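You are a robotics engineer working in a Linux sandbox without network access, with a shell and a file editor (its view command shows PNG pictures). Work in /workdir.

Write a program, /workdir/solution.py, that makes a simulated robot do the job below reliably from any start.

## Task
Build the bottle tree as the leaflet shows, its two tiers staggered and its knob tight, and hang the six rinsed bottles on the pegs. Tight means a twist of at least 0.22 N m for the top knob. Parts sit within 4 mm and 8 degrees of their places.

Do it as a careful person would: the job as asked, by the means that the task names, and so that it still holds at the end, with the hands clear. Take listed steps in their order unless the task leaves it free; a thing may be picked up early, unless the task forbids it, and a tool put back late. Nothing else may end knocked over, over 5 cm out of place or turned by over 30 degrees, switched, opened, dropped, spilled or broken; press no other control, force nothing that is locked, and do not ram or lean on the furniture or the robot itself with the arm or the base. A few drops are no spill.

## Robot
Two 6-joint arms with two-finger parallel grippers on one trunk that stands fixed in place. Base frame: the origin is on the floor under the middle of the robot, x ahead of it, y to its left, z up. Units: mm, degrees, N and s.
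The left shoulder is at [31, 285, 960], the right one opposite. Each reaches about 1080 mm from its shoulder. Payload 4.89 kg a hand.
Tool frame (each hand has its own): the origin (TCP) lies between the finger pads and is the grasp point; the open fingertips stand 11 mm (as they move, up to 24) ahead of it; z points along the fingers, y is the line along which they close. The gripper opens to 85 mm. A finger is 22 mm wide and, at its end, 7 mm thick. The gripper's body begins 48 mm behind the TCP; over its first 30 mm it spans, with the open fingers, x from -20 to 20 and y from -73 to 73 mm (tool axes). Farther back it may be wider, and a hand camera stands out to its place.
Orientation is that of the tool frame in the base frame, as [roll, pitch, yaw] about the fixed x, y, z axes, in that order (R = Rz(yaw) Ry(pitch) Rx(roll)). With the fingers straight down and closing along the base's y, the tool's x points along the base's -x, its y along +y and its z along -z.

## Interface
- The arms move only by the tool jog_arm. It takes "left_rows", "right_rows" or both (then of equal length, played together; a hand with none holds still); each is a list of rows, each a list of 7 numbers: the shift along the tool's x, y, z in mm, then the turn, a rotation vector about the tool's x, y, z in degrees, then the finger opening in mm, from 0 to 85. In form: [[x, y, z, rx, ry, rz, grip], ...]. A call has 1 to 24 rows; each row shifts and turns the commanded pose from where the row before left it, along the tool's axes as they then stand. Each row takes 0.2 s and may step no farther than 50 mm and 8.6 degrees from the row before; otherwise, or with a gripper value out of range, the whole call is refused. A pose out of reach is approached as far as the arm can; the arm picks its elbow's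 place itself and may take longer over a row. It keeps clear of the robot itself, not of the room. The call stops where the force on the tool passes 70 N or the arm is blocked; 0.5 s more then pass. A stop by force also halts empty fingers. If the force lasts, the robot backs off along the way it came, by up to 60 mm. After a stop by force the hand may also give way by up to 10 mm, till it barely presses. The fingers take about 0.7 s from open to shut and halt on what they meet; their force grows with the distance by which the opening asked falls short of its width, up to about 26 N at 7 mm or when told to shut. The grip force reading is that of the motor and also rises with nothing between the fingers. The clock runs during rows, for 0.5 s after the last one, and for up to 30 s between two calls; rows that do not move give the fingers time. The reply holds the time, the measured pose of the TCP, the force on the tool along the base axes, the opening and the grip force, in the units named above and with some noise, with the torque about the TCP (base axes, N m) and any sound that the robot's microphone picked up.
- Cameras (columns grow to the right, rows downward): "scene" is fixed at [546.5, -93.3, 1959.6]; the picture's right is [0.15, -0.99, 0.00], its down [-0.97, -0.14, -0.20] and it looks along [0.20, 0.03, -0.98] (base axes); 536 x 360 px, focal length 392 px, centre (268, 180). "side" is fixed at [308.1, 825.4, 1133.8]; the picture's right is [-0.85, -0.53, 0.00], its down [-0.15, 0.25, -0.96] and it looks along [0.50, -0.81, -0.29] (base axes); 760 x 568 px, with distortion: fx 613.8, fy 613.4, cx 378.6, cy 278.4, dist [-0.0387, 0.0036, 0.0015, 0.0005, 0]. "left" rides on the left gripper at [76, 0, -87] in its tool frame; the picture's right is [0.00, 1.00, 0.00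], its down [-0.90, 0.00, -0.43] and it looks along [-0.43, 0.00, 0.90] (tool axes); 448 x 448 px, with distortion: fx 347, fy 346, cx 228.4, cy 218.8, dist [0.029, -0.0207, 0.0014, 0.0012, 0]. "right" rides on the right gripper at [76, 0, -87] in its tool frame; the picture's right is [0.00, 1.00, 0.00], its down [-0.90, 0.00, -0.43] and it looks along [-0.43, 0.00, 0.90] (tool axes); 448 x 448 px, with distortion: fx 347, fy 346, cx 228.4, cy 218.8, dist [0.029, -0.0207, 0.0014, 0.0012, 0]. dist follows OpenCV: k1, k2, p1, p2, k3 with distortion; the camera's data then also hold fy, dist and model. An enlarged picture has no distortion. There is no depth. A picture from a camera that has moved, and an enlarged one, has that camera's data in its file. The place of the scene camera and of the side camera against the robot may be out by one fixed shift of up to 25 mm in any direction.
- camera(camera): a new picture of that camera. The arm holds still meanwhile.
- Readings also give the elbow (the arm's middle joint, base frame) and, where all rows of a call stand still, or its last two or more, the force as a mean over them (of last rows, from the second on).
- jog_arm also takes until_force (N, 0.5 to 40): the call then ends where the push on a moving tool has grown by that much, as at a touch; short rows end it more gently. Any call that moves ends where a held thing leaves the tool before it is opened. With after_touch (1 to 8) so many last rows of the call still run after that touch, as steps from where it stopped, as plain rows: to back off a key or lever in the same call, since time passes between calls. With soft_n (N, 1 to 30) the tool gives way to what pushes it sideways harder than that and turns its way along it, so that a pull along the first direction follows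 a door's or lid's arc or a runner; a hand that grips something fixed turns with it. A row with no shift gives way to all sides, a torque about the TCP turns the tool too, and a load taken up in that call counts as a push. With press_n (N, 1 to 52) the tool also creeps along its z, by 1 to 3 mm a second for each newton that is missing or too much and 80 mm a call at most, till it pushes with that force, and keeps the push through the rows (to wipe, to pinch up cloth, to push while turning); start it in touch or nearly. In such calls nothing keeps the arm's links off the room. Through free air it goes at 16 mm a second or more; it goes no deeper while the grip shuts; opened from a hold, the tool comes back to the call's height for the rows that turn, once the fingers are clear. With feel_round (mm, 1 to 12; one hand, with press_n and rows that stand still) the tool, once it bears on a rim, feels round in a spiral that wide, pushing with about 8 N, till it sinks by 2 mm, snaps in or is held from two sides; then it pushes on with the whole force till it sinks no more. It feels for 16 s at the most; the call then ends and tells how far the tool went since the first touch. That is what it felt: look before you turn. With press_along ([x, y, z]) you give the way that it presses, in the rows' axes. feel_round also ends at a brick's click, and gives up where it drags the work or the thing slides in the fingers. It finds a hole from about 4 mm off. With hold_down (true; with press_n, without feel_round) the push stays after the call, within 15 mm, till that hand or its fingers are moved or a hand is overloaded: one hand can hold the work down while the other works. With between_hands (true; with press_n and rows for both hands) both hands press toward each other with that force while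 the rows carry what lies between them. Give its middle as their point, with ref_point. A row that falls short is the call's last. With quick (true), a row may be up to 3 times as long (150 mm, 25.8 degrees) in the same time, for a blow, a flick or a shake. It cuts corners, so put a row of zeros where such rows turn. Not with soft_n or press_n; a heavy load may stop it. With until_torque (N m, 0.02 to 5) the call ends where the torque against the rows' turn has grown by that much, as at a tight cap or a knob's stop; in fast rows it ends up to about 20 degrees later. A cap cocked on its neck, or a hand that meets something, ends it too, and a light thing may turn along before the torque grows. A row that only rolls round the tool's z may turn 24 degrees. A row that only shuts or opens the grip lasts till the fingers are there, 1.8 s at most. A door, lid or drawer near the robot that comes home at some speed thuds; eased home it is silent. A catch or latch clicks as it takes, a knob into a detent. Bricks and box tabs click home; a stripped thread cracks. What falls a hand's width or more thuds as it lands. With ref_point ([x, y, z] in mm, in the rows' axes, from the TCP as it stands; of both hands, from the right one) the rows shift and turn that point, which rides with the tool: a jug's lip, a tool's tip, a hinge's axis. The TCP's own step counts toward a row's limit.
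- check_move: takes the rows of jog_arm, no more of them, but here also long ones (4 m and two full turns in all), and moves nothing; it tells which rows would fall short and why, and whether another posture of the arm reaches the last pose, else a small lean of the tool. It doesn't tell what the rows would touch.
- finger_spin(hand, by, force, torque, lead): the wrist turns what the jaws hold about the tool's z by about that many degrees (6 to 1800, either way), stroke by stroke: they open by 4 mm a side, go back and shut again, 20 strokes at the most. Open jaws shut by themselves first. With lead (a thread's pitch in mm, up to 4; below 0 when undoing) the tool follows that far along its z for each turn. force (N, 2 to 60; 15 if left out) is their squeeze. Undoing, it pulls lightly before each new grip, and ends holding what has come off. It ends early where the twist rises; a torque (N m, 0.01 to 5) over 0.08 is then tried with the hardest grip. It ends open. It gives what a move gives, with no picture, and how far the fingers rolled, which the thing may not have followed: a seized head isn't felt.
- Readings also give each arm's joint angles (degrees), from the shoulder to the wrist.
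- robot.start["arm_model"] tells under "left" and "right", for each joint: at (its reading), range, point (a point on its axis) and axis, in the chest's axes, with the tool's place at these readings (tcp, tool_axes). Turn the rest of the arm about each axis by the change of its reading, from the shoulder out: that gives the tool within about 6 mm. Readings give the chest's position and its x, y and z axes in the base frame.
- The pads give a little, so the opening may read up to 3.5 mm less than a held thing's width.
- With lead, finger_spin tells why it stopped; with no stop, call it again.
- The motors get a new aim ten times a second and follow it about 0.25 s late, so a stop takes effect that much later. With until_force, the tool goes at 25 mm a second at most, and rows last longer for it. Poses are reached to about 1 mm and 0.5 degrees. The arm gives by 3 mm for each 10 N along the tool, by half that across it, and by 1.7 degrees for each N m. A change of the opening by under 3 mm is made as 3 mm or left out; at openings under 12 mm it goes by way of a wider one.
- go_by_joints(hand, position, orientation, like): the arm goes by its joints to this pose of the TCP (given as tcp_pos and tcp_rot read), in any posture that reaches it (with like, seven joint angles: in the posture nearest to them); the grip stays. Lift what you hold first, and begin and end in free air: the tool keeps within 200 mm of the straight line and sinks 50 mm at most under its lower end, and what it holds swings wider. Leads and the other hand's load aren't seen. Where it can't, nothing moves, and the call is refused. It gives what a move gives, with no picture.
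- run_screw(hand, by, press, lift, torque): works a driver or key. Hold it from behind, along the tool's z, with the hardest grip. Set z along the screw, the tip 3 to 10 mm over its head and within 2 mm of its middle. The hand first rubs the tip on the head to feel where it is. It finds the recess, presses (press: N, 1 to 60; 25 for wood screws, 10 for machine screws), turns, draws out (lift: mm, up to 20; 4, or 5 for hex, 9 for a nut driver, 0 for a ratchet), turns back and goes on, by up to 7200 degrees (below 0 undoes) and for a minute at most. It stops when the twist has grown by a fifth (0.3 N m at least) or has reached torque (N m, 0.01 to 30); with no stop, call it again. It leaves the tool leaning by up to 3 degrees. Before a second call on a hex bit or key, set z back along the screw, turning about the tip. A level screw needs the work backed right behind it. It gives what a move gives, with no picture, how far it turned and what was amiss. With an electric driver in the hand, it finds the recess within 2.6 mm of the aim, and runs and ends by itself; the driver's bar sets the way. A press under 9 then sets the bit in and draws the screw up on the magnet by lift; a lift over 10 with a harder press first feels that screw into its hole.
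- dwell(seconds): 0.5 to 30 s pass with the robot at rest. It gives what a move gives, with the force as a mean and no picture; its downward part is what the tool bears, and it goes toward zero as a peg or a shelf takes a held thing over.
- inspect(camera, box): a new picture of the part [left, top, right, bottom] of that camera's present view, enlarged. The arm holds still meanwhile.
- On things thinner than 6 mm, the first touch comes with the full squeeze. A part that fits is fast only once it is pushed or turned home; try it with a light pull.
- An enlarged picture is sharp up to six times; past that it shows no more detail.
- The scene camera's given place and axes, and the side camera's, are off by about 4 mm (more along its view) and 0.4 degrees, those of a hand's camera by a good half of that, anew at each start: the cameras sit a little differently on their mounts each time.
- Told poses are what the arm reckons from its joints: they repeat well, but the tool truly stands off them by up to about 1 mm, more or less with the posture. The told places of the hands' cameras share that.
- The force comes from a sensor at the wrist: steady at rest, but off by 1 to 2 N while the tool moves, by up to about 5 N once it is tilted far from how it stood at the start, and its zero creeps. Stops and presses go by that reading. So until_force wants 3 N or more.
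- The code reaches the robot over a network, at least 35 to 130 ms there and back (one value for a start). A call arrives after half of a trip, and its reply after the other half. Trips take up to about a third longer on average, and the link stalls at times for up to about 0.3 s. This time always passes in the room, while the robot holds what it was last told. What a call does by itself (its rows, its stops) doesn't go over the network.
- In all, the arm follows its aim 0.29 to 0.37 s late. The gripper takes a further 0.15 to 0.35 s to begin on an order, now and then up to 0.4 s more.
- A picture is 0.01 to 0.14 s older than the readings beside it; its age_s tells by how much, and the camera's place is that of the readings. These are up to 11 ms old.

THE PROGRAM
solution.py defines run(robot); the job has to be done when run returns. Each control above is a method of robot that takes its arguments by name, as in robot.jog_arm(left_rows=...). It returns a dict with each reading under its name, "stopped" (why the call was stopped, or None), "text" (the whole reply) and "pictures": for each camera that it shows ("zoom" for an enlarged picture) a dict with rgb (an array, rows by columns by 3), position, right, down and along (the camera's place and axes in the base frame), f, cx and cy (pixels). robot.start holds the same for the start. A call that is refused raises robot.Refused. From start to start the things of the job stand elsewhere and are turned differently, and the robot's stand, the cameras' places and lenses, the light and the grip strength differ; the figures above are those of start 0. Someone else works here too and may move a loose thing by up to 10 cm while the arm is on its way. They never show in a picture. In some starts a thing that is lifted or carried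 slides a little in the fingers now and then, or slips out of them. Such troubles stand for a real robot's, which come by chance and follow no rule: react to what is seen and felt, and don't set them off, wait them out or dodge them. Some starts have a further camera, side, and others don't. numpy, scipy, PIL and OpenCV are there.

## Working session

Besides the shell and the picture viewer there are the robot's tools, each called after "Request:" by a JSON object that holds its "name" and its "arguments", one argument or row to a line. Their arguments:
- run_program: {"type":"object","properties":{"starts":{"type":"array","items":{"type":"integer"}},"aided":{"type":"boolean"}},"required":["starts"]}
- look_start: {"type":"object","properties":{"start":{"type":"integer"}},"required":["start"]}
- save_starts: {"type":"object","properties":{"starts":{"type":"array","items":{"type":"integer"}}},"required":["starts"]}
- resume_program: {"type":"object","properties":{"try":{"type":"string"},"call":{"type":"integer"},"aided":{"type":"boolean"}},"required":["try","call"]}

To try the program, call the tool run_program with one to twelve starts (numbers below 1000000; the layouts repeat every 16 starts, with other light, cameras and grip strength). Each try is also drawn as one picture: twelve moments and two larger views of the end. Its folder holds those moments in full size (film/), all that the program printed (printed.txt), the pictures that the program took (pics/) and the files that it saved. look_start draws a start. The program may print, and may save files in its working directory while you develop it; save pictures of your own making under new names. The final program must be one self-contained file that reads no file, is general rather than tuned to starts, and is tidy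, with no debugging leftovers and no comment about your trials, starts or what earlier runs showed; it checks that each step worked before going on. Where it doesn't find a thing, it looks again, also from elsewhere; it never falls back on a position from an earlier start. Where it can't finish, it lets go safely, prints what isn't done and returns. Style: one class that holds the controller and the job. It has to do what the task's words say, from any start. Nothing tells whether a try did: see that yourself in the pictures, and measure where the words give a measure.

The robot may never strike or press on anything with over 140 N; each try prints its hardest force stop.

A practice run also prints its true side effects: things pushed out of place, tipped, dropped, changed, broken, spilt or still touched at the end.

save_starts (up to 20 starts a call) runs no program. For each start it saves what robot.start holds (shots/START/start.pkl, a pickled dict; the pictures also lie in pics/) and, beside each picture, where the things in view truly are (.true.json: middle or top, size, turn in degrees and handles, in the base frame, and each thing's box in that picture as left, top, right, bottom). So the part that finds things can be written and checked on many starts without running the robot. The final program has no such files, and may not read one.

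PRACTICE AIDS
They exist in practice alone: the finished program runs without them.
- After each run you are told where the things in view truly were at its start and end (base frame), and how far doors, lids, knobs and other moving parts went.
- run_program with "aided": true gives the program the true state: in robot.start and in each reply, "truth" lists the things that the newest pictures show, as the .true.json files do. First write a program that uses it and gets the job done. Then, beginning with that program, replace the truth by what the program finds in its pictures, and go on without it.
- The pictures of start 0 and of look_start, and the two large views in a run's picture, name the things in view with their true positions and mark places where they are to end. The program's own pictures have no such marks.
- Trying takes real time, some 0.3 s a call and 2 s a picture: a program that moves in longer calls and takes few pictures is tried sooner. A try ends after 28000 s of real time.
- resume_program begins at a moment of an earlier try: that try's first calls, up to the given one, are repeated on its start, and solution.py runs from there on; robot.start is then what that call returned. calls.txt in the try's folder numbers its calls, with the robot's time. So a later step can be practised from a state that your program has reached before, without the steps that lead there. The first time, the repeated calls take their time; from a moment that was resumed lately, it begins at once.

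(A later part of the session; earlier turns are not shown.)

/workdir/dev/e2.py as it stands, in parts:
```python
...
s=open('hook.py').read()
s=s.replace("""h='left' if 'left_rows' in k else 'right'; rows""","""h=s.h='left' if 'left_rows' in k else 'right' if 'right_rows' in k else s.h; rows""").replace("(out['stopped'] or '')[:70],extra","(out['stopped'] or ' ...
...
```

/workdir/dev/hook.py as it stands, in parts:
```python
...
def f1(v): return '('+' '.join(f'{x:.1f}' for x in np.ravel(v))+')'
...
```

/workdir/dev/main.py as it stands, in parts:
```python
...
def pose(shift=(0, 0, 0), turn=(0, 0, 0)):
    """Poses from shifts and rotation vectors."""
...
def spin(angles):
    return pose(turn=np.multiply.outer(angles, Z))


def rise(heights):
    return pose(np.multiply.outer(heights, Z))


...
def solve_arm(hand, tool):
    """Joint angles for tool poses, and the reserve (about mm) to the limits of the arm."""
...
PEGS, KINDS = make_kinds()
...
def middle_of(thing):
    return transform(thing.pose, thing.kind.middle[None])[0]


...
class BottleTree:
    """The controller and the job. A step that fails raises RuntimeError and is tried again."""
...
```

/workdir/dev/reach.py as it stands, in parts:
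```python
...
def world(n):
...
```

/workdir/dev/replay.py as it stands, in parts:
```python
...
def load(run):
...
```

```bash
cd /workdir/dev && export OMP_NUM_THREADS=1; export PYTHONPATH=.:$PYTHONPATH; cat > /tmp/tp.py <<'E'
from reach import *
import main
ow=main.BottleTree.way_off
def wo(s,t):
    r=ow(s,t)
    if len(r)>1: print('ALT',t.name,f1(middle_of(t)))
    return r
main.BottleTree.way_off=wo
oc=main.BottleTree.candidates
def oc2(s,n):
    r=oc(s,n)
    if len(r)<sum(t.name==n for t in s.loose): print('DISH',n)
    return r
main.BottleTree.candidates=oc2
if __name__=='__main__':
    A=[]
    for n in range(16):
        b=world(n).base.pose; A.append((n,round(b[0,3]),round(b[1,3]),round(np.degrees(np.arctan2(b[1,0],b[0,0])))))
    with mp.Pool(2) as p:
        for r in p.imap(sim,A): print(r)
E
time python3 /tmp/tp.py
```

```text
(0, 888, -59, -86) l32 r6 l33 l5 r15 [140 lean15] r29 l13 r14 l18 r12 l15
(1, 880, -64, -83) l32 r5 l33 l11 r15 [145 lean10] r28 l13 r14 l16 r12 l15
(2, 866, -71, -93) r31 r6 r30 l4 l15 [190 lean0] r17 l13 r14 l19 r12 l16
(3, 874, -5, -85) l31 l4 l30 r5 r15 [135 lean20] l24 r13 l15 r18 l12 r15
(4, 881, 15, -85) l31 r6 l30 l8 r15 [120 lean15] l24 r13 l15 r18 l12 r15
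(5, 865, 1, -93) r31 r4 r30 l5 l15 [135 lean15] r24 l13 r15 l17 r12 l16
(6, 886, -44, -172) r31 r5 r30 l5 l14 [145 lean20] r18 l14 l17 r98 r13 l14
(7, 873, -34, -95) l31 r5 r30 l5 l15 [145 lean15] r24 l13 r15 l18 r12 l15
(8, 878, -39, -173) r31 r5 r31 l9 l14 [140 lean15] r16 l14 l17 r78 r13 l14
(9, 849, -66, 1) r31 l6 l31 r7 l15 [190 lean0] r13 l15 l14 r49 r14 l14
(10, 866, -6, -92) r31 r5 l43 l17 r15 [135 lean15] r24 l13 r15 l17 r12 l16
(11, 901, -59, -79) r31 l5 l30 r6 r14 [135 lean20] l21 r14 l15 r26 l13 r14
(12, 881, 55, -99) l31 r4 r30 l5 l15 [135 lean10] r23 l13 r15 l20 r12 l15
(13, 820, 45, -85) l31 l6 l30 r5 l25 [190 lean0] l15 r13 l14 r14 l12 r15
(14, 862, 2, -87) r31 l5 l33 r7 l15 [135 lean15] l24 r13 l14 r17 l12 r15
(15, 879, -50, -92) r31 r6 r32 l7 r19 [135 lean10] r25 l13 r14 l19 r12 l16
real	0m30.479s
user	0m49.398s
sys	0m8.608s
```

```bash
cd /workdir && cp dev/main.py solution.py && cp dev/main.py dev/main_v8.py && python3 -c "import solution" && awk 'length>115' solution.py | wc -l
```

```text
1
```

Request:
{"name": "run_program", "arguments": {
  "starts": [48,49,50,51,52,53,54,55,56,57,58,59]
}}

```text
start 48: the program ran to its end; ended at 822 s after 552 calls; force stops 0; side effects: none; picture: runs/018_start48/film.png
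truly, at the start (base frame, mm): bottle tree base middle [888.0, -59.0, 834.0], turned -86.0 degrees; spacer sleeve middle [680.0, 115.0, 760.0], turned -6.0 degrees; peg tier middle [1047.0, 222.0, 789.0], turned -99.0 degrees; small wine bottle middle [787.0, 395.0, 773.0], turned -89.0 degrees; small wine bottle middle [789.0, 307.0, 773.0], turned -89.0 degrees; small wine bottle middle [790.0, 219.0, 773.0], turned -89.0 degrees; spacer sleeve middle [662.0, -176.0, 760.0], turned 74.0 degrees; peg tier middle [973.0, -342.0, 789.0], turned -97.0 degrees; small wine bottle middle [749.0, -261.0, 773.0], turned -93.0 degrees; small wine bottle middle [744.0, -349.0, 773.0], turned -93.0 degrees; small wine bottle middle [740.0, -437.0, 773.0], turned -93.0 degrees; top knob middle [687.0, -55.0, 756.0], turned -125.0 degrees; bottle cradle middle [706.0, -349.0, 746.0], turned -93.0 degrees; bottle cradle middle [751.0, 304.0, 746.0], turned -89.0 degrees
truly, at the end (base frame, mm): bottle tree base middle [885.0, -62.0, 834.0], turned -86.0 degrees; spacer sleeve middle [885.0, -62.0, 782.0], turned -20.0 degrees; peg tier middle [887.0, -86.0, 927.0], turned -86.0 degrees; small wine bottle middle [878.0, 49.0, 909.0], turned 107.0 degrees; small wine bottle middle [978.0, -1.0, 985.0], turned 100.0 degrees; small wine bottle middle [785.0, -12.0, 985.0], turned -67.0 degrees; spacer sleeve middle [885.0, -62.0, 858.0], turned 138.0 degrees; peg tier middle [907.0, -73.0, 851.0], turned -26.0 degrees; small wine bottle middle [793.0, -125.0, 909.0], turned -31.0 degrees; small wine bottle middle [986.0, -111.0, 909.0], turned 81.0 degrees; small wine bottle middle [892.0, -173.0, 985.0], turned 43.0 degrees; top knob middle [885.0, -62.0, 930.0], turned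 -150.0 degrees; bottle cradle middle [707.0, -347.0, 746.0], turned -93.0 degrees
The views of the base disagree, so it is measured again.
The base is drawn within reach.
The sleeve is on.
The tier is on.
The sleeve is on.
The tier is on.
The knob is tight.
Bottle 1 hangs.
Bottle 2 hangs.
Bottle 3 hangs.
Bottle 4 hangs.
Bottle 5 hangs.
Bottle 6 hangs.
The bottle tree is built and holds the six bottles.

start 49: the program ran to its end; ended at 899 s after 592 calls; force stops 0; side effects: none; picture: runs/018_start49/film.png
truly, at the start (base frame, mm): bottle tree base middle [880.0, -64.0, 834.0], turned -82.0 degrees; spacer sleeve middle [666.0, 99.0, 760.0], turned -128.0 degrees; peg tier middle [1067.0, 206.0, 789.0], turned 97.0 degrees; small wine bottle middle [739.0, 371.0, 773.0], turned -84.0 degrees; small wine bottle middle [748.0, 283.0, 773.0], turned -84.0 degrees; small wine bottle middle [756.0, 196.0, 773.0], turned -84.0 degrees; spacer sleeve middle [661.0, -125.0, 760.0], turned 110.0 degrees; peg tier middle [949.0, -353.0, 789.0], turned -93.0 degrees; small wine bottle middle [753.0, -260.0, 773.0], turned -90.0 degrees; small wine bottle middle [753.0, -348.0, 773.0], turned -90.0 degrees; small wine bottle middle [753.0, -436.0, 773.0], turned -90.0 degrees; top knob middle [653.0, -39.0, 756.0], turned 10.0 degrees; bottle cradle middle [715.0, -350.0, 746.0], turned -90.0 degrees; bottle cradle middle [710.0, 278.0, 746.0], turned -84.0 degrees
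truly, at the end (base frame, mm): bottle tree base middle [880.0, -65.0, 834.0], turned 134.0 degrees; spacer sleeve middle [879.0, -65.0, 858.0], turned 65.0 degrees; peg tier middle [873.0, -88.0, 927.0], turned -105.0 degrees; small wine bottle middle [911.0, 42.0, 909.0], turned 110.0 degrees; small wine bottle middle [771.0, -91.0, 909.0], turned 26.0 degrees; small wine bottle middle [801.0, 14.0, 985.0], turned 97.0 degrees; spacer sleeve middle [880.0, -65.0, 782.0], turned -26.0 degrees; peg tier middle [857.0, -70.0, 851.0], turned -167.0 degrees; small wine bottle middle [850.0, -173.0, 985.0], turned 24.0 degrees; small wine bottle middle [956.0, -146.0, 909.0], turned 60.0 degrees; small wine bottle middle [987.0, -36.0, 985.0], turned 125.0 degrees; top knob middle [880.0, -65.0, 930.0], turned -170.0 degrees; bottle cradle middle [715.0, -350.0, 746.0], turned -90.0 degrees; bottle cradle middle [710.0, 279.0, 746.0], turned -84.0 degrees
The sleeve is on.
The tier is on.
The sleeve is on.
The tier is on.
The knob is tight.
Bottle 1 hangs.
Bottle 2 hangs.
Bottle 3 hangs.
Bottle 4 hangs.
Bottle 5 hangs.
bottle: stopped in row 4 (left hand): the held thing left the tool; the commanded pose is now the measured one
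Bottle 6 hangs.
The bottle tree is built and holds the six bottles.

start 50: the program ran to its end; ended at 710 s after 491 calls; force stops 0; side effects: none; picture: runs/018_start50/film.png
truly, at the start (base frame, mm): bottle tree base middle [866.0, -70.0, 834.0], turned -93.0 degrees; spacer sleeve middle [666.0, 73.0, 760.0], turned -60.0 degrees; peg tier middle [1010.0, 249.0, 789.0], turned 63.0 degrees; small wine bottle middle [748.0, 368.0, 773.0], turned -95.0 degrees; small wine bottle middle [741.0, 280.0, 773.0], turned -95.0 degrees; small wine bottle middle [733.0, 193.0, 773.0], turned -95.0 degrees; spacer sleeve middle [677.0, -112.0, 760.0], turned -118.0 degrees; peg tier middle [961.0, -366.0, 789.0], turned -108.0 degrees; small wine bottle middle [741.0, -278.0, 773.0], turned -93.0 degrees; small wine bottle middle [736.0, -366.0, 773.0], turned -93.0 degrees; small wine bottle middle [731.0, -454.0, 773.0], turned -93.0 degrees; top knob middle [684.0, -28.0, 756.0], turned -131.0 degrees; bottle cradle middle [703.0, 281.0, 746.0], turned -95.0 degrees; bottle cradle middle [698.0, -366.0, 746.0], turned -93.0 degrees
truly, at the end (base frame, mm): bottle tree base middle [867.0, -70.0, 834.0], turned -95.0 degrees; spacer sleeve middle [866.0, -70.0, 782.0], turned -81.0 degrees; peg tier middle [888.0, -60.0, 927.0], turned 24.0 degrees; small wine bottle middle [776.0, -5.0, 985.0], turned 120.0 degrees; small wine bottle middle [877.0, 40.0, 909.0], turned 122.0 degrees; small wine bottle middle [968.0, -24.0, 985.0], turned 104.0 degrees; spacer sleeve middle [867.0, -70.0, 858.0], turned -107.0 degrees; peg tier middle [886.0, -84.0, 851.0], turned -35.0 degrees; small wine bottle middle [766.0, -118.0, 909.0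], turned -61.0 degrees; small wine bottle middle [958.0, -135.0, 909.0], turned 73.0 degrees; small wine bottle middle [856.0, -181.0, 985.0], turned 33.0 degrees; top knob middle [867.0, -70.0, 930.0], turned -128.0 degrees; bottle cradle middle [698.0, -366.0, 746.0], turned -93.0 degrees; bottle cradle middle [703.0, 282.0, 746.0], turned -95.0 degrees
The sleeve is on.
The tier is on.
The sleeve is on.
The tier is on.
The knob is tight.
Bottle 1 hangs.
Bottle 2 hangs.
Bottle 3 hangs.
Bottle 4 hangs.
bottle: stopped in row 4 (right hand): the held thing left the tool; the commanded pose is now the measured one
Bottle 5 hangs.
Bottle 6 hangs.
The bottle tree is built and holds the six bottles.

start 51: the program ran to its end; ended at 726 s after 492 calls; force stops 0; side effects: none; picture: runs/018_start51/film.png
truly, at the start (base frame, mm): bottle tree base middle [874.0, -5.0, 834.0], turned -85.0 degrees; spacer sleeve middle [697.0, 107.0, 760.0], turned 13.0 degrees; peg tier middle [1005.0, 264.0, 789.0], turned 51.0 degrees; small wine bottle middle [735.0, 391.0, 773.0], turned -87.0 degrees; small wine bottle middle [741.0, 303.0, 773.0], turned -87.0 degrees; small wine bottle middle [746.0, 216.0, 773.0], turned -87.0 degrees; spacer sleeve middle [663.0, -73.0, 760.0], turned -52.0 degrees; peg tier middle [956.0, -320.0, 789.0], turned -84.0 degrees; small wine bottle middle [734.0, -205.0, 773.0], turned -90.0 degrees; small wine bottle middle [733.0, -293.0, 773.0], turned -90.0 degrees; small wine bottle middle [732.0, -381.0, 773.0], turned -90.0 degrees; top knob middle [685.0, 25.0, 756.0], turned -121.0 degrees; bottle cradle middle [695.0, -295.0, 746.0], turned -90.0 degrees; bottle cradle middle [703.0, 299.0, 746.0],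 turned -87.0 degrees
truly, at the end (base frame, mm): bottle tree base middle [874.0, -5.0, 834.0], turned -85.0 degrees; spacer sleeve middle [874.0, -6.0, 858.0], turned 0.0 degrees; peg tier middle [893.0, 9.0, 851.0], turned 35.0 degrees; small wine bottle middle [866.0, 106.0, 985.0], turned 163.0 degrees; small wine bottle middle [965.0, 59.0, 909.0], turned 61.0 degrees; small wine bottle middle [773.0, 42.0, 909.0], turned -78.0 degrees; spacer sleeve middle [874.0, -5.0, 782.0], turned -49.0 degrees; peg tier middle [895.0, -16.0, 927.0], turned -26.0 degrees; small wine bottle middle [782.0, -69.0, 985.0], turned -22.0 degrees; small wine bottle middle [974.0, -54.0, 985.0], turned 93.0 degrees; small wine bottle middle [884.0, -115.0, 910.0], turned 85.0 degrees; top knob middle [874.0, -5.0, 930.0], turned -163.0 degrees; bottle cradle middle [695.0, -295.0, 746.0], turned -90.0 degrees; bottle cradle middle [703.0, 300.0, 746.0], turned -86.0 degrees
The sleeve is on.
The tier is on.
The sleeve is on.
The tier is on.
The knob is tight.
Bottle 1 hangs.
Bottle 2 hangs.
Bottle 3 hangs.
Bottle 4 hangs.
Bottle 5 hangs.
Bottle 6 hangs.
The bottle tree is built and holds the six bottles.

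start 52: the program ran to its end; ended at 798 s after 562 calls; force stops 0; side effects: none; picture: runs/018_start52/film.png
truly, at the start (base frame, mm): bottle tree base middle [881.0, 15.0, 834.0], turned -85.0 degrees; spacer sleeve middle [666.0, 83.0, 760.0], turned -11.0 degrees; peg tier middle [1010.0, 305.0, 789.0], turned 103.0 degrees; small wine bottle middle [751.0, 397.0, 773.0], turned -94.0 degrees; small wine bottle middle [744.0, 310.0, 773.0], turned -94.0 degrees; small wine bottle middle [737.0, 222.0, 773.0], turned -94.0 degrees; spacer sleeve middle [654.0, -118.0, 760.0], turned -93.0 degrees; peg tier middle [946.0, -307.0, 789.0], turned -87.0 degrees; small wine bottle middle [741.0, -239.0, 773.0], turned -89.0 degrees; small wine bottle middle [742.0, -327.0, 773.0], turned -89.0 degrees; small wine bottle middle [742.0, -415.0, 773.0], turned -89.0 degrees; top knob middle [668.0, 8.0, 756.0], turned -132.0 degrees; bottle cradle middle [706.0, 310.0, 746.0], turned -94.0 degrees; bottle cradle middle [704.0, -330.0, 746.0], turned -89.0 degrees
truly, at the end (base frame, mm): bottle tree base middle [881.0, 15.0, 834.0], turned -85.0 degrees; spacer sleeve middle [881.0, 15.0, 858.0], turned -20.0 degrees; peg tier middle [900.0, 29.0, 851.0], turned 35.0 degrees; small wine bottle middle [873.0, 126.0, 985.0], turned 152.0 degrees; small wine bottle middle [972.0, 79.0, 909.0], turned 58.0 degrees; small wine bottle middle [779.0, 62.0, 909.0], turned -83.0 degrees; spacer sleeve middle [880.0, 15.0, 782.0], turned -86.0 degrees; peg tier middle [861.0, 2.0, 927.0], turned -145.0 degrees; small wine bottle middle [982.0, -32.0, 985.0], turned 80.0 degrees; small wine bottle middle [891.0, -96.0, 909.0], turned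 58.0 degrees; small wine bottle middle [789.0, -48.0, 985.0], turned 88.0 degrees; top knob middle [881.0, 15.0, 930.0], turned -174.0 degrees; bottle cradle middle [704.0, -328.0, 746.0], turned -89.0 degrees; bottle cradle middle [707.0, 313.0, 746.0], turned -94.0 degrees
The sleeve is on.
tier: stopped in row 4 (right hand): the held thing left the tool; the commanded pose is now the measured one
The tier is on.
The sleeve is on.
The tier is on.
The knob is tight.
Bottle 1 hangs.
Bottle 2 hangs.
Bottle 3 hangs.
bottle: stopped in row 4 (right hand): the held thing left the tool; the commanded pose is now the measured one
Bottle 4 hangs.
Bottle 5 hangs.
Bottle 6 hangs.
The bottle tree is built and holds the six bottles.

start 53: the program ran to its end; ended at 753 s after 508 calls; force stops 0; side effects: none; picture: runs/018_start53/film.png
truly, at the start (base frame, mm): bottle tree base middle [865.0, 1.0, 834.0], turned -93.0 degrees; spacer sleeve middle [669.0, 101.0, 760.0], turned -81.0 degrees; peg tier middle [968.0, 269.0, 789.0], turned -91.0 degrees; small wine bottle middle [735.0, 396.0, 773.0], turned -92.0 degrees; small wine bottle middle [732.0, 308.0, 773.0], turned -92.0 degrees; small wine bottle middle [730.0, 220.0, 773.0], turned -92.0 degrees; spacer sleeve middle [683.0, -73.0, 760.0], turned 25.0 degrees; peg tier middle [982.0, -275.0, 789.0], turned -70.0 degrees; small wine bottle middle [746.0, -243.0, 773.0], turned -94.0 degrees; small wine bottle middle [740.0, -331.0, 773.0], turned -94.0 degrees; small wine bottle middle [733.0, -418.0, 773.0], turned -94.0 degrees; top knob middle [665.0, 4.0, 756.0], turned -52.0 degrees; bottle cradle middle [701.0, -330.0, 746.0], turned -94.0 degrees; bottle cradle middle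 [694.0, 307.0, 746.0], turned -92.0 degrees
truly, at the end (base frame, mm): bottle tree base middle [866.0, 2.0, 834.0], turned -93.0 degrees; spacer sleeve middle [865.0, 1.0, 782.0], turned -84.0 degrees; peg tier middle [865.0, -22.0, 927.0], turned -94.0 degrees; small wine bottle middle [873.0, 113.0, 909.0], turned 116.0 degrees; small wine bottle middle [966.0, 51.0, 985.0], turned 105.0 degrees; small wine bottle middle [773.0, 63.0, 985.0], turned -74.0 degrees; spacer sleeve middle [866.0, 1.0, 858.0], turned 37.0 degrees; peg tier middle [885.0, -11.0, 851.0], turned -33.0 degrees; small wine bottle middle [766.0, -48.0, 909.0], turned -91.0 degrees; small wine bottle middle [959.0, -59.0, 909.0], turned 129.0 degrees; small wine bottle middle [860.0, -109.0, 985.0], turned 29.0 degrees; top knob middle [866.0, 2.0, 930.0], turned -40.0 degrees; bottle cradle middle [694.0, 310.0, 746.0], turned -91.0 degrees; bottle cradle middle [701.0, -330.0, 746.0], turned -94.0 degrees
The sleeve is on.
The tier is on.
The sleeve is on.
The tier is on.
The knob is tight.
Bottle 1 hangs.
Bottle 2 hangs.
Bottle 3 hangs.
Bottle 4 hangs.
Bottle 5 hangs.
Bottle 6 hangs.
The bottle tree is built and holds the six bottles.

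start 54: the program ran to its end; ended at 804 s after 527 calls; force stops 0; side effects: none; picture: runs/018_start54/film.png
truly, at the start (base frame, mm): bottle tree base middle [886.0, -44.0, 834.0], turned -172.0 degrees; spacer sleeve middle [683.0, 62.0, 760.0], turned -85.0 degrees; peg tier middle [1071.0, 231.0, 789.0], turned 37.0 degrees; small wine bottle middle [759.0, 345.0, 773.0], turned -87.0 degrees; small wine bottle middle [763.0, 257.0, 773.0], turned -87.0 degrees; small wine bottle middle [767.0, 169.0, 773.0], turned -87.0 degrees; spacer sleeve middle [659.0, -126.0, 760.0], turned -167.0 degrees; peg tier middle [942.0, -377.0, 789.0], turned -88.0 degrees; small wine bottle middle [737.0, -249.0, 773.0], turned -89.0 degrees; small wine bottle middle [738.0, -337.0, 773.0], turned -89.0 degrees; small wine bottle middle [739.0, -425.0, 773.0], turned -89.0 degrees; top knob middle [653.0, -39.0, 756.0], turned -119.0 degrees; bottle cradle middle [700.0, -340.0, 746.0], turned -89.0 degrees; bottle cradle middle [725.0, 253.0, 746.0], turned -87.0 degrees
truly, at the end (base frame, mm): bottle tree base middle [863.0, -39.0, 834.0], turned -172.0 degrees; spacer sleeve middle [863.0, -39.0, 782.0], turned -92.0 degrees; peg tier middle [887.0, -35.0, 927.0], turned 8.0 degrees; small wine bottle middle [904.0, 64.0, 909.0], turned 100.0 degrees; small wine bottle middle [753.0, -55.0, 909.0], turned 44.0 degrees; small wine bottle middle [794.0, 48.0, 985.0], turned 110.0 degrees; spacer sleeve middle [864.0, -39.0, 858.0], turned -126.0 degrees; peg tier middle [878.0, -57.0, 851.0], turned -52.0 degrees; small wine bottle middle [822.0, -142.0, 985.0], turned 27.0 degrees; small wine bottle middle [932.0, -126.0, 909.0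], turned 52.0 degrees; small wine bottle middle [974.0, -22.0, 985.0], turned 115.0 degrees; top knob middle [863.0, -39.0, 930.0], turned -124.0 degrees; bottle cradle middle [700.0, -340.0, 746.0], turned -89.0 degrees
The base is drawn within reach.
The sleeve is on.
The tier is on.
The sleeve is on.
The tier is on.
The knob is tight.
Bottle 1 hangs.
Bottle 2 hangs.
Bottle 3 hangs.
Bottle 4 hangs.
Bottle 5 hangs.
Bottle 6 hangs.
The bottle tree is built and holds the six bottles.

start 55: the program ran to its end; ended at 716 s after 507 calls; force stops 0; side effects: none; picture: runs/018_start55/film.png
truly, at the start (base frame, mm): bottle tree base middle [873.0, -34.0, 834.0], turned -95.0 degrees; spacer sleeve middle [674.0, 36.0, 760.0], turned 136.0 degrees; peg tier middle [1096.0, 236.0, 789.0], turned 35.0 degrees; small wine bottle middle [780.0, 378.0, 773.0], turned -96.0 degrees; small wine bottle middle [771.0, 290.0, 773.0], turned -96.0 degrees; small wine bottle middle [763.0, 203.0, 773.0], turned -96.0 degrees; spacer sleeve middle [654.0, -182.0, 760.0], turned -46.0 degrees; peg tier middle [935.0, -319.0, 789.0], turned -90.0 degrees; small wine bottle middle [733.0, -279.0, 773.0], turned -89.0 degrees; small wine bottle middle [735.0, -367.0, 773.0], turned -89.0 degrees; small wine bottle middle [736.0, -455.0, 773.0], turned -89.0 degrees; top knob middle [685.0, -94.0, 756.0], turned -94.0 degrees; bottle cradle middle [733.0, 292.0, 746.0], turned -96.0 degrees; bottle cradle middle [697.0, -370.0, 746.0], turned -89.0 degrees
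truly, at the end (base frame, mm): bottle tree base middle [873.0, -34.0, 834.0], turned -96.0 degrees; spacer sleeve middle [873.0, -34.0, 782.0], turned 131.0 degrees; peg tier middle [895.0, -24.0, 927.0], turned 24.0 degrees; small wine bottle middle [783.0, 31.0, 985.0], turned 107.0 degrees; small wine bottle middle [883.0, 77.0, 909.0], turned 122.0 degrees; small wine bottle middle [975.0, 12.0, 985.0], turned 106.0 degrees; spacer sleeve middle [873.0, -34.0, 858.0], turned -18.0 degrees; peg tier middle [892.0, -48.0, 851.0], turned -36.0 degrees; small wine bottle middle [771.0, -80.0, 909.0], turned -80.0 degrees; small wine bottle middle [962.0, -98.0, 909.0], turned 137.0 degrees; small wine bottle middle [862.0, -145.0, 985.0], turned 30.0 degrees; top knob middle [873.0, -34.0, 930.0], turned -84.0 degrees; bottle cradle middle [697.0, -370.0, 746.0], turned -89.0 degrees
The sleeve is on.
The tier is on.
The sleeve is on.
The tier is on.
The knob is tight.
Bottle 1 hangs.
Bottle 2 hangs.
Bottle 3 hangs.
Bottle 4 hangs.
Bottle 5 hangs.
bottle: stopped in row 4 (left hand): the held thing left the tool; the commanded pose is now the measured one
Bottle 6 hangs.
The bottle tree is built and holds the six bottles.

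start 56: the program ran to its end; ended at 818 s after 518 calls; force stops 0; side effects: none; picture: runs/018_start56/film.png
truly, at the start (base frame, mm): bottle tree base middle [878.0, -39.0, 834.0], turned -173.0 degrees; spacer sleeve middle [689.0, 75.0, 760.0], turned -41.0 degrees; peg tier middle [1077.0, 239.0, 789.0], turned -17.0 degrees; small wine bottle middle [740.0, 382.0, 773.0], turned -78.0 degrees; small wine bottle middle [758.0, 296.0, 773.0], turned -78.0 degrees; small wine bottle middle [776.0, 210.0, 773.0], turned -78.0 degrees; spacer sleeve middle [665.0, -220.0, 760.0], turned 97.0 degrees; peg tier middle [991.0, -332.0, 789.0], turned -163.0 degrees; small wine bottle middle [754.0, -307.0, 773.0], turned -92.0 degrees; small wine bottle middle [751.0, -395.0, 773.0], turned -92.0 degrees; small wine bottle middle [747.0, -483.0, 773.0], turned -92.0 degrees; top knob middle [692.0, -29.0, 756.0], turned 35.0 degrees; bottle cradle middle [712.0, -396.0, 746.0], turned -92.0 degrees; bottle cradle middle [721.0, 286.0, 746.0], turned -78.0 degrees
truly, at the end (base frame, mm): bottle tree base middle [865.0, -39.0, 834.0], turned -173.0 degrees; spacer sleeve middle [865.0, -40.0, 782.0], turned -48.0 degrees; peg tier middle [889.0, -36.0, 927.0], turned 7.0 degrees; small wine bottle middle [909.0, 63.0, 909.0], turned 95.0 degrees; small wine bottle middle [755.0, -53.0, 909.0], turned 41.0 degrees; small wine bottle middle [799.0, 50.0, 985.0], turned 88.0 degrees; spacer sleeve middle [865.0, -39.0, 858.0], turned 134.0 degrees; peg tier middle [842.0, -42.0, 851.0], turned -173.0 degrees; small wine bottle middle [822.0, -141.0, 985.0], turned 38.0 degrees; small wine bottle middle [933.0, -128.0, 909.0],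 turned 51.0 degrees; small wine bottle middle [976.0, -26.0, 985.0], turned 113.0 degrees; top knob middle [865.0, -39.0, 930.0], turned 29.0 degrees; bottle cradle middle [712.0, -395.0, 746.0], turned -92.0 degrees; bottle cradle middle [721.0, 286.0, 746.0], turned -78.0 degrees
The base is drawn within reach.
The sleeve is on.
The tier is on.
The sleeve is on.
The tier is on.
The knob is tight.
Bottle 1 hangs.
Bottle 2 hangs.
Bottle 3 hangs.
Bottle 4 hangs.
Bottle 5 hangs.
Bottle 6 hangs.
The bottle tree is built and holds the six bottles.

start 57: the program ran to its end; ended at 819 s after 574 calls; force stops 0; side effects: none; picture: runs/018_start57/film.png
truly, at the start (base frame, mm): bottle tree base middle [849.0, -66.0, 834.0], turned 1.0 degrees; spacer sleeve middle [666.0, 74.0, 760.0], turned -31.0 degrees; peg tier middle [1056.0, 240.0, 789.0], turned 21.0 degrees; small wine bottle middle [766.0, 376.0, 773.0], turned -89.0 degrees; small wine bottle middle [767.0, 288.0, 773.0], turned -89.0 degrees; small wine bottle middle [769.0, 200.0, 773.0], turned -89.0 degrees; spacer sleeve middle [666.0, -166.0, 760.0], turned -74.0 degrees; peg tier middle [960.0, -374.0, 789.0], turned 2.0 degrees; small wine bottle middle [729.0, -259.0, 773.0], turned -86.0 degrees; small wine bottle middle [735.0, -346.0, 773.0], turned -86.0 degrees; small wine bottle middle [741.0, -434.0, 773.0], turned -86.0 degrees; top knob middle [662.0, -55.0, 756.0], turned -79.0 degrees; bottle cradle middle [697.0, -351.0, 746.0], turned -86.0 degrees; bottle cradle middle [730.0, 286.0, 746.0], turned -89.0 degrees
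truly, at the end (base frame, mm): bottle tree base middle [850.0, -66.0, 834.0], turned 1.0 degrees; spacer sleeve middle [850.0, -66.0, 782.0], turned -44.0 degrees; peg tier middle [861.0, -45.0, 851.0], turned 61.0 degrees; small wine bottle middle [904.0, 32.0, 909.0], turned 97.0 degrees; small wine bottle middle [738.0, -67.0, 909.0], turned 86.0 degrees; small wine bottle middle [793.0, 30.0, 985.0], turned 71.0 degrees; spacer sleeve middle [850.0, -66.0, 858.0], turned -33.0 degrees; peg tier middle [838.0, -45.0, 927.0], turned 121.0 degrees; small wine bottle middle [795.0, -162.0, 985.0], turned 92.0 degrees; small wine bottle middle [907.0, -161.0, 909.0], turned 45.0 degrees; small wine bottle middle [962.0, -64.0, 985.0], turned 110.0 degrees; top knob middle [850.0, -66.0, 930.0], turned -96.0 degrees; bottle cradle middle [697.0, -350.0, 746.0], turned -86.0 degrees; bottle cradle middle [729.0, 283.0, 746.0], turned -89.0 degrees
The sleeve is on.
tier: stopped in row 5 (left hand): the held thing left the tool; the commanded pose is now the measured one
The tier is on.
The sleeve is on.
tier: the tier is no longer where it was
tier: stopped in row 4 (right hand): the held thing left the tool; the commanded pose is now the measured one
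The tier is on.
The knob is tight.
Bottle 1 hangs.
Bottle 2 hangs.
bottle: stopped in row 5 (left hand): the held thing left the tool; the commanded pose is now the measured one
Bottle 3 hangs.
Bottle 4 hangs.
Bottle 5 hangs.
Bottle 6 hangs.
The bottle tree is built and holds the six bottles.

start 58: the program ran to its end; ended at 190 s after 182 calls; force stops 0; side effects: none; picture: runs/018_start58/film.png
truly, at the start (base frame, mm): bottle tree base middle [866.0, -6.0, 834.0], turned -92.0 degrees; spacer sleeve middle [660.0, 85.0, 760.0], turned 152.0 degrees; peg tier middle [1131.0, 193.0, 789.0], turned -20.0 degrees; small wine bottle middle [725.0, 421.0, 773.0], turned -90.0 degrees; small wine bottle middle [725.0, 333.0, 773.0], turned -90.0 degrees; small wine bottle middle [725.0, 245.0, 773.0], turned -90.0 degrees; spacer sleeve middle [700.0, -154.0, 760.0], turned 88.0 degrees; peg tier middle [935.0, -294.0, 789.0], turned -90.0 degrees; small wine bottle middle [730.0, -235.0, 773.0], turned -89.0 degrees; small wine bottle middle [732.0, -323.0, 773.0], turned -89.0 degrees; small wine bottle middle [733.0, -411.0, 773.0], turned -89.0 degrees; top knob middle [698.0, -51.0, 756.0], turned -86.0 degrees; bottle cradle middle [687.0, 331.0, 746.0], turned -90.0 degrees; bottle cradle middle [694.0, -325.0, 746.0], turned -89.0 degrees
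truly, at the end (base frame, mm): bottle tree base middle [866.0, -6.0, 834.0], turned -92.0 degrees; spacer sleeve middle [866.0, -5.0, 782.0], turned 136.0 degrees; peg tier middle [1200.0, 133.0, 789.0], turned -20.0 degrees; small wine bottle middle [725.0, 421.0, 773.0], turned -90.0 degrees; small wine bottle middle [725.0, 333.0, 773.0], turned -90.0 degrees; small wine bottle middle [725.0, 245.0, 773.0], turned -90.0 degrees; spacer sleeve middle [866.0, -5.0, 858.0], turned -91.0 degrees; peg tier middle [886.0, -19.0, 851.0], turned -32.0 degrees; small wine bottle middle [730.0, -235.0, 773.0], turned -89.0 degrees; small wine bottle middle [732.0, -323.0, 773.0], turned -89.0 degrees; small wine bottle middle [733.0, -411.0, 773.0], turned -89.0 degrees; top knob middle [698.0, -51.0, 756.0], turned -86.0 degrees; bottle cradle middle [687.0, 331.0, 746.0], turned -90.0 degrees; bottle cradle middle [694.0, -325.0, 746.0], turned -89.0 degrees
The sleeve is on.
The tier is on.
The sleeve is on.
tier: the tier is no longer where it was
tier: no hand can bring a tier to its place
tier: no hand can bring a tier to its place
tier: no hand can bring a tier to its place
tier: no hand can bring a tier to its place
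Stopped: a tier could not be put in its place.
Not done: 2 parts are not on the post, the knob is not tight, 6 bottles do not hang.

start 59: the program ran to its end; ended at 765 s after 511 calls; force stops 0; side effects: none; picture: runs/018_start59/film.png
truly, at the start (base frame, mm): bottle tree base middle [901.0, -59.0, 834.0], turned -79.0 degrees; spacer sleeve middle [705.0, 75.0, 760.0], turned -87.0 degrees; peg tier middle [1008.0, 239.0, 789.0], turned -149.0 degrees; small wine bottle middle [738.0, 371.0, 773.0], turned -91.0 degrees; small wine bottle middle [737.0, 283.0, 773.0], turned -91.0 degrees; small wine bottle middle [736.0, 195.0, 773.0], turned -91.0 degrees; spacer sleeve middle [714.0, -188.0, 760.0], turned 90.0 degrees; peg tier middle [935.0, -344.0, 789.0], turned -90.0 degrees; small wine bottle middle [750.0, -296.0, 773.0], turned -94.0 degrees; small wine bottle middle [744.0, -384.0, 773.0], turned -94.0 degrees; small wine bottle middle [737.0, -471.0, 773.0], turned -94.0 degrees; top knob middle [708.0, -65.0, 756.0], turned -57.0 degrees; bottle cradle middle [699.0, 282.0, 746.0], turned -91.0 degrees; bottle cradle middle [706.0, -383.0, 746.0], turned -94.0 degrees
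truly, at the end (base frame, mm): bottle tree base middle [901.0, -59.0, 834.0], turned -79.0 degrees; spacer sleeve middle [901.0, -58.0, 782.0], turned -108.0 degrees; peg tier middle [879.0, -51.0, 851.0], turned 161.0 degrees; small wine bottle middle [881.0, 51.0, 985.0], turned 167.0 degrees; small wine bottle middle [986.0, 13.0, 909.0], turned 71.0 degrees; small wine bottle middle [796.0, -23.0, 909.0], turned -73.0 degrees; spacer sleeve middle [901.0, -59.0, 858.0], turned 101.0 degrees; peg tier middle [924.0, -67.0, 927.0], turned -19.0 degrees; small wine bottle middle [1006.0, -97.0, 985.0], turned 94.0 degrees; small wine bottle middle [923.0, -169.0, 909.0], turned 68.0 degrees; small wine bottle middle [817.0, -131.0, 985.0], turned 76.0 degrees; top knob middle [901.0, -59.0, 930.0], turned -78.0 degrees; bottle cradle middle [699.0, 283.0, 746.0], turned -91.0 degrees; bottle cradle middle [706.0, -382.0, 746.0], turned -94.0 degrees
The sleeve is on.
The tier is on.
The sleeve is on.
The tier is on.
The knob is tight.
Bottle 1 hangs.
Bottle 2 hangs.
Bottle 3 hangs.
Bottle 4 hangs.
Bottle 5 hangs.
Bottle 6 hangs.
The bottle tree is built and holds the six bottles.
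```

View /workdir/runs/018_start58/film.png

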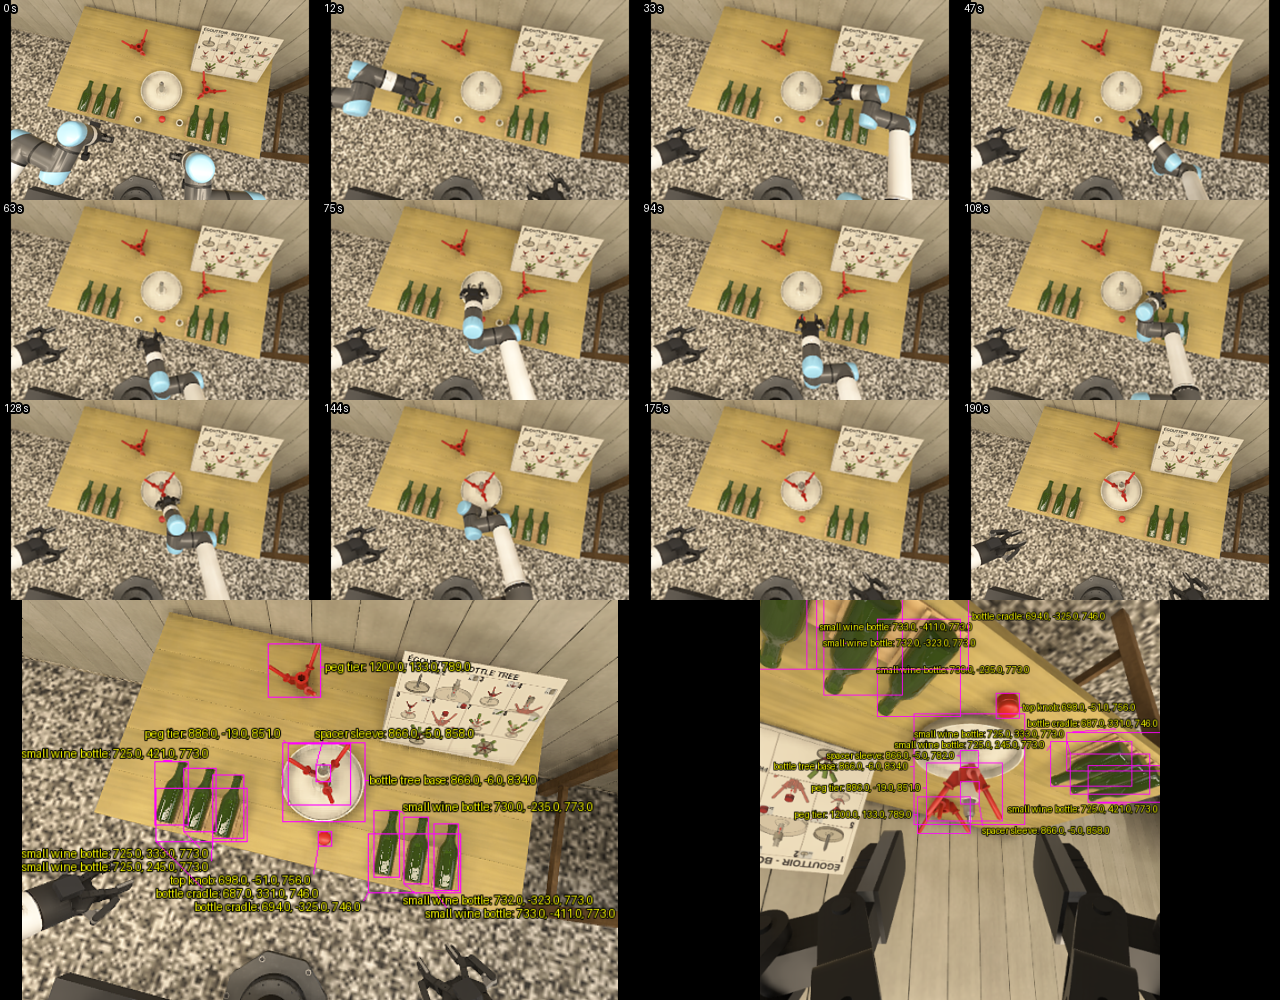

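```bash
cd /workdir/runs/018_start49; ls; grep -n dwell calls.txt | wc -l; grep -n -m3 dwell calls.txt | cut -c1-300; grep dwell calls.txt | tail -2 | cut -c1-300; for d in ../018_*; do echo $d $(grep -c dwell $d/calls.txt); done
```

```text
calls.txt
film
film.png
pics
printed.txt
solution.py
63
196:196 256.9 s dwell
200:200 266.8 s dwell
204:204 272.8 s dwell
390 617.4 s dwell
392 620.3 s dwell
../018_start48 41
../018_start49 63
../018_start50 33
../018_start51 37
../018_start52 43
../018_start53 38
../018_start54 39
../018_start55 37
../018_start56 37
../018_start57 38
../018_start58 0
../018_start59 46
```

```bash
cd /workdir/dev && export OMP_NUM_THREADS=1; export PYTHONPATH=.:$PYTHONPATH; cat > /tmp/r.py <<'E'
from reach import *
tier=pose((1200,133,789))@spin(-20)@pose((-23,0,-49))
print(tier[:3,3])
R=Rotation.random(40000,random_state=0).as_matrix()
for k,peg in enumerate(PEGS):
  for along in (45,60,72):
    for depth in (0,-10,-16):
        p=(tier@peg@rise(along))[:3,3]; T=np.zeros((len(R),4,4)); T[:,3,3]=1; T[:,:3,:3]=R; T[:,:3,3]=p; T=T@rise(depth)
        res=solve_arm('left',T)[1]; ax=(tier@peg)[:3,2]
        ok=abs(R[:,:,1]@ax)<.15; i=np.argmax(np.where(ok,res,-999))
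        print(k,along,depth,f1(p),f'best {res.max():.0f} across {res[i]:.0f}',f1(R[i][:,2]),f1(R[i][:,0]))
E
python3 /tmp/r.py; python3 - <<'E'
import pickle
s=pickle.load(open('/workdir/shots/0/start.pkl','rb')); print(s['arm_model']['left'])
E
```

```text
[1178.38706972  140.8664633   740.        ]
0 45 0 (1251.4 114.3 809.5) best -153 across -153 (0.8 -0.2 -0.5) (-0.5 0.1 -0.9)
0 45 -10 (1251.4 114.3 809.5) best -144 across -144 (0.8 -0.3 -0.5) (-0.5 0.0 -0.9)
0 45 -16 (1251.4 114.3 809.5) best -138 across -138 (0.8 -0.3 -0.5) (-0.5 0.0 -0.9)
0 60 0 (1260.1 111.1 821.3) best -161 across -161 (0.8 -0.2 -0.5) (-0.5 0.1 -0.9)
0 60 -10 (1260.1 111.1 821.3) best -151 across -151 (0.8 -0.3 -0.5) (-0.5 0.0 -0.9)
0 60 -16 (1260.1 111.1 821.3) best -146 across -146 (0.8 -0.3 -0.5) (-0.5 0.0 -0.9)
0 72 0 (1267.0 108.6 830.7) best -167 across -167 (0.8 -0.3 -0.5) (-0.5 0.0 -0.9)
0 72 -10 (1267.0 108.6 830.7) best -158 across -158 (0.8 -0.3 -0.5) (-0.5 0.0 -0.9)
0 72 -16 (1267.0 108.6 830.7) best -152 across -152 (0.8 -0.3 -0.5) (-0.5 0.0 -0.9)
1 45 0 (1164.9 217.4 809.5) best -46 across -46 (0.8 -0.2 -0.5) (0.5 0.5 0.7)
1 45 -10 (1164.9 217.4 809.5) best -37 across -37 (0.8 -0.2 -0.5) (-0.5 -0.6 -0.6)
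1 45 -16 (1164.9 217.4 809.5) best -31 across -31 (0.8 -0.2 -0.5) (-0.5 -0.6 -0.6)
1 60 0 (1163.3 226.5 821.3) best -41 across -41 (0.8 -0.2 -0.5) (0.5 0.5 0.7)
1 60 -10 (1163.3 226.5 821.3) best -32 across -32 (0.8 -0.2 -0.5) (-0.5 -0.6 -0.6)
1 60 -16 (1163.3 226.5 821.3) best -26 across -27 (0.8 -0.2 -0.5) (-0.5 -0.6 -0.6)
1 72 0 (1162.0 233.8 830.7) best -38 across -38 (0.8 -0.2 -0.5) (0.5 0.5 0.7)
1 72 -10 (1162.0 233.8 830.7) best -28 across -29 (0.8 -0.2 -0.5) (-0.5 -0.6 -0.6)
1 72 -16 (1162.0 233.8 830.7) best -23 across -23 (0.8 -0.2 -0.5) (-0.5 -0.6 -0.6)
2 45 0 (1118.9 90.9 809.5) best -31 across -32 (0.8 -0.3 -0.5) (-0.1 0.8 -0.6)
2 45 -10 (1118.9 90.9 809.5) best -22 across -22 (0.8 -0.3 -0.5) (-0.1 0.8 -0.6)
2 45 -16 (1118.9 90.9 809.5) best -16 across -16 (0.8 -0.3 -0.5) (-0.0 0.8 -0.6)
2 60 0 (1111.8 85.0 821.3) best -25 across -25 (0.8 -0.3 -0.5) (-0.1 0.8 -0.6)
2 60 -10 (1111.8 85.0 821.3) best -15 across -16 (0.8 -0.3 -0.5) (-0.0 0.8 -0.6)
2 60 -16 (1111.8 85.0 821.3) best -10 across -10 (0.8 -0.3 -0.5) (-0.0 0.8 -0.6)
2 72 0 (1106.1 80.2 830.7) best -20 across -20 (0.8 -0.3 -0.5) (-0.0 0.8 -0.6)
2 72 -10 (1106.1 80.2 830.7) best -10 across -10 (0.8 -0.3 -0.5) (-0.0 0.8 -0.6)
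2 72 -16 (1106.1 80.2 830.7) best -5 across -5 (0.8 -0.3 -0.5) (-0.0 0.8 -0.6)
{'at': [12.11, 17.35, 0.0, 84.38, 101.63, 90.04, 12.08], 'range': [[-170.0, 170.0], [-95.0, 112.0], [0.0, 0.0], [2.0, 164.0], [-66.0, 273.0], [-170.0, 170.0], [-175.0, 175.0]], 'point': [[60.0, 420.0, 0.0], [31.1, 285.1, 0.0], [31.1, 285.1, 0.0], [182.5, 386.6, 405.7], [557.7, 306.1, 326.0], [531.1, 181.9, 326.0], [628.7, 161.0, 225.8]], 'axis': [[0.0, 0.0, -1.0], [0.2097, 0.9778, 0.0], [0.0, 0.0, 0.0], [0.2097, 0.9778, 0.0], [-0.2097, -0.9778, 0.0], [0.9778, -0.2097, -0.0018], [0.0016, -0.001, 1.0]], 'slides': [False, False, False, False, False, False, False], 'tcp': [628.5, 161.2, 83.7], 'tool_axes': [[-1.0, 0.0004, 0.0016], [0.0004, 1.0, 0.001], [-0.0016, 0.001, -1.0]]}
```

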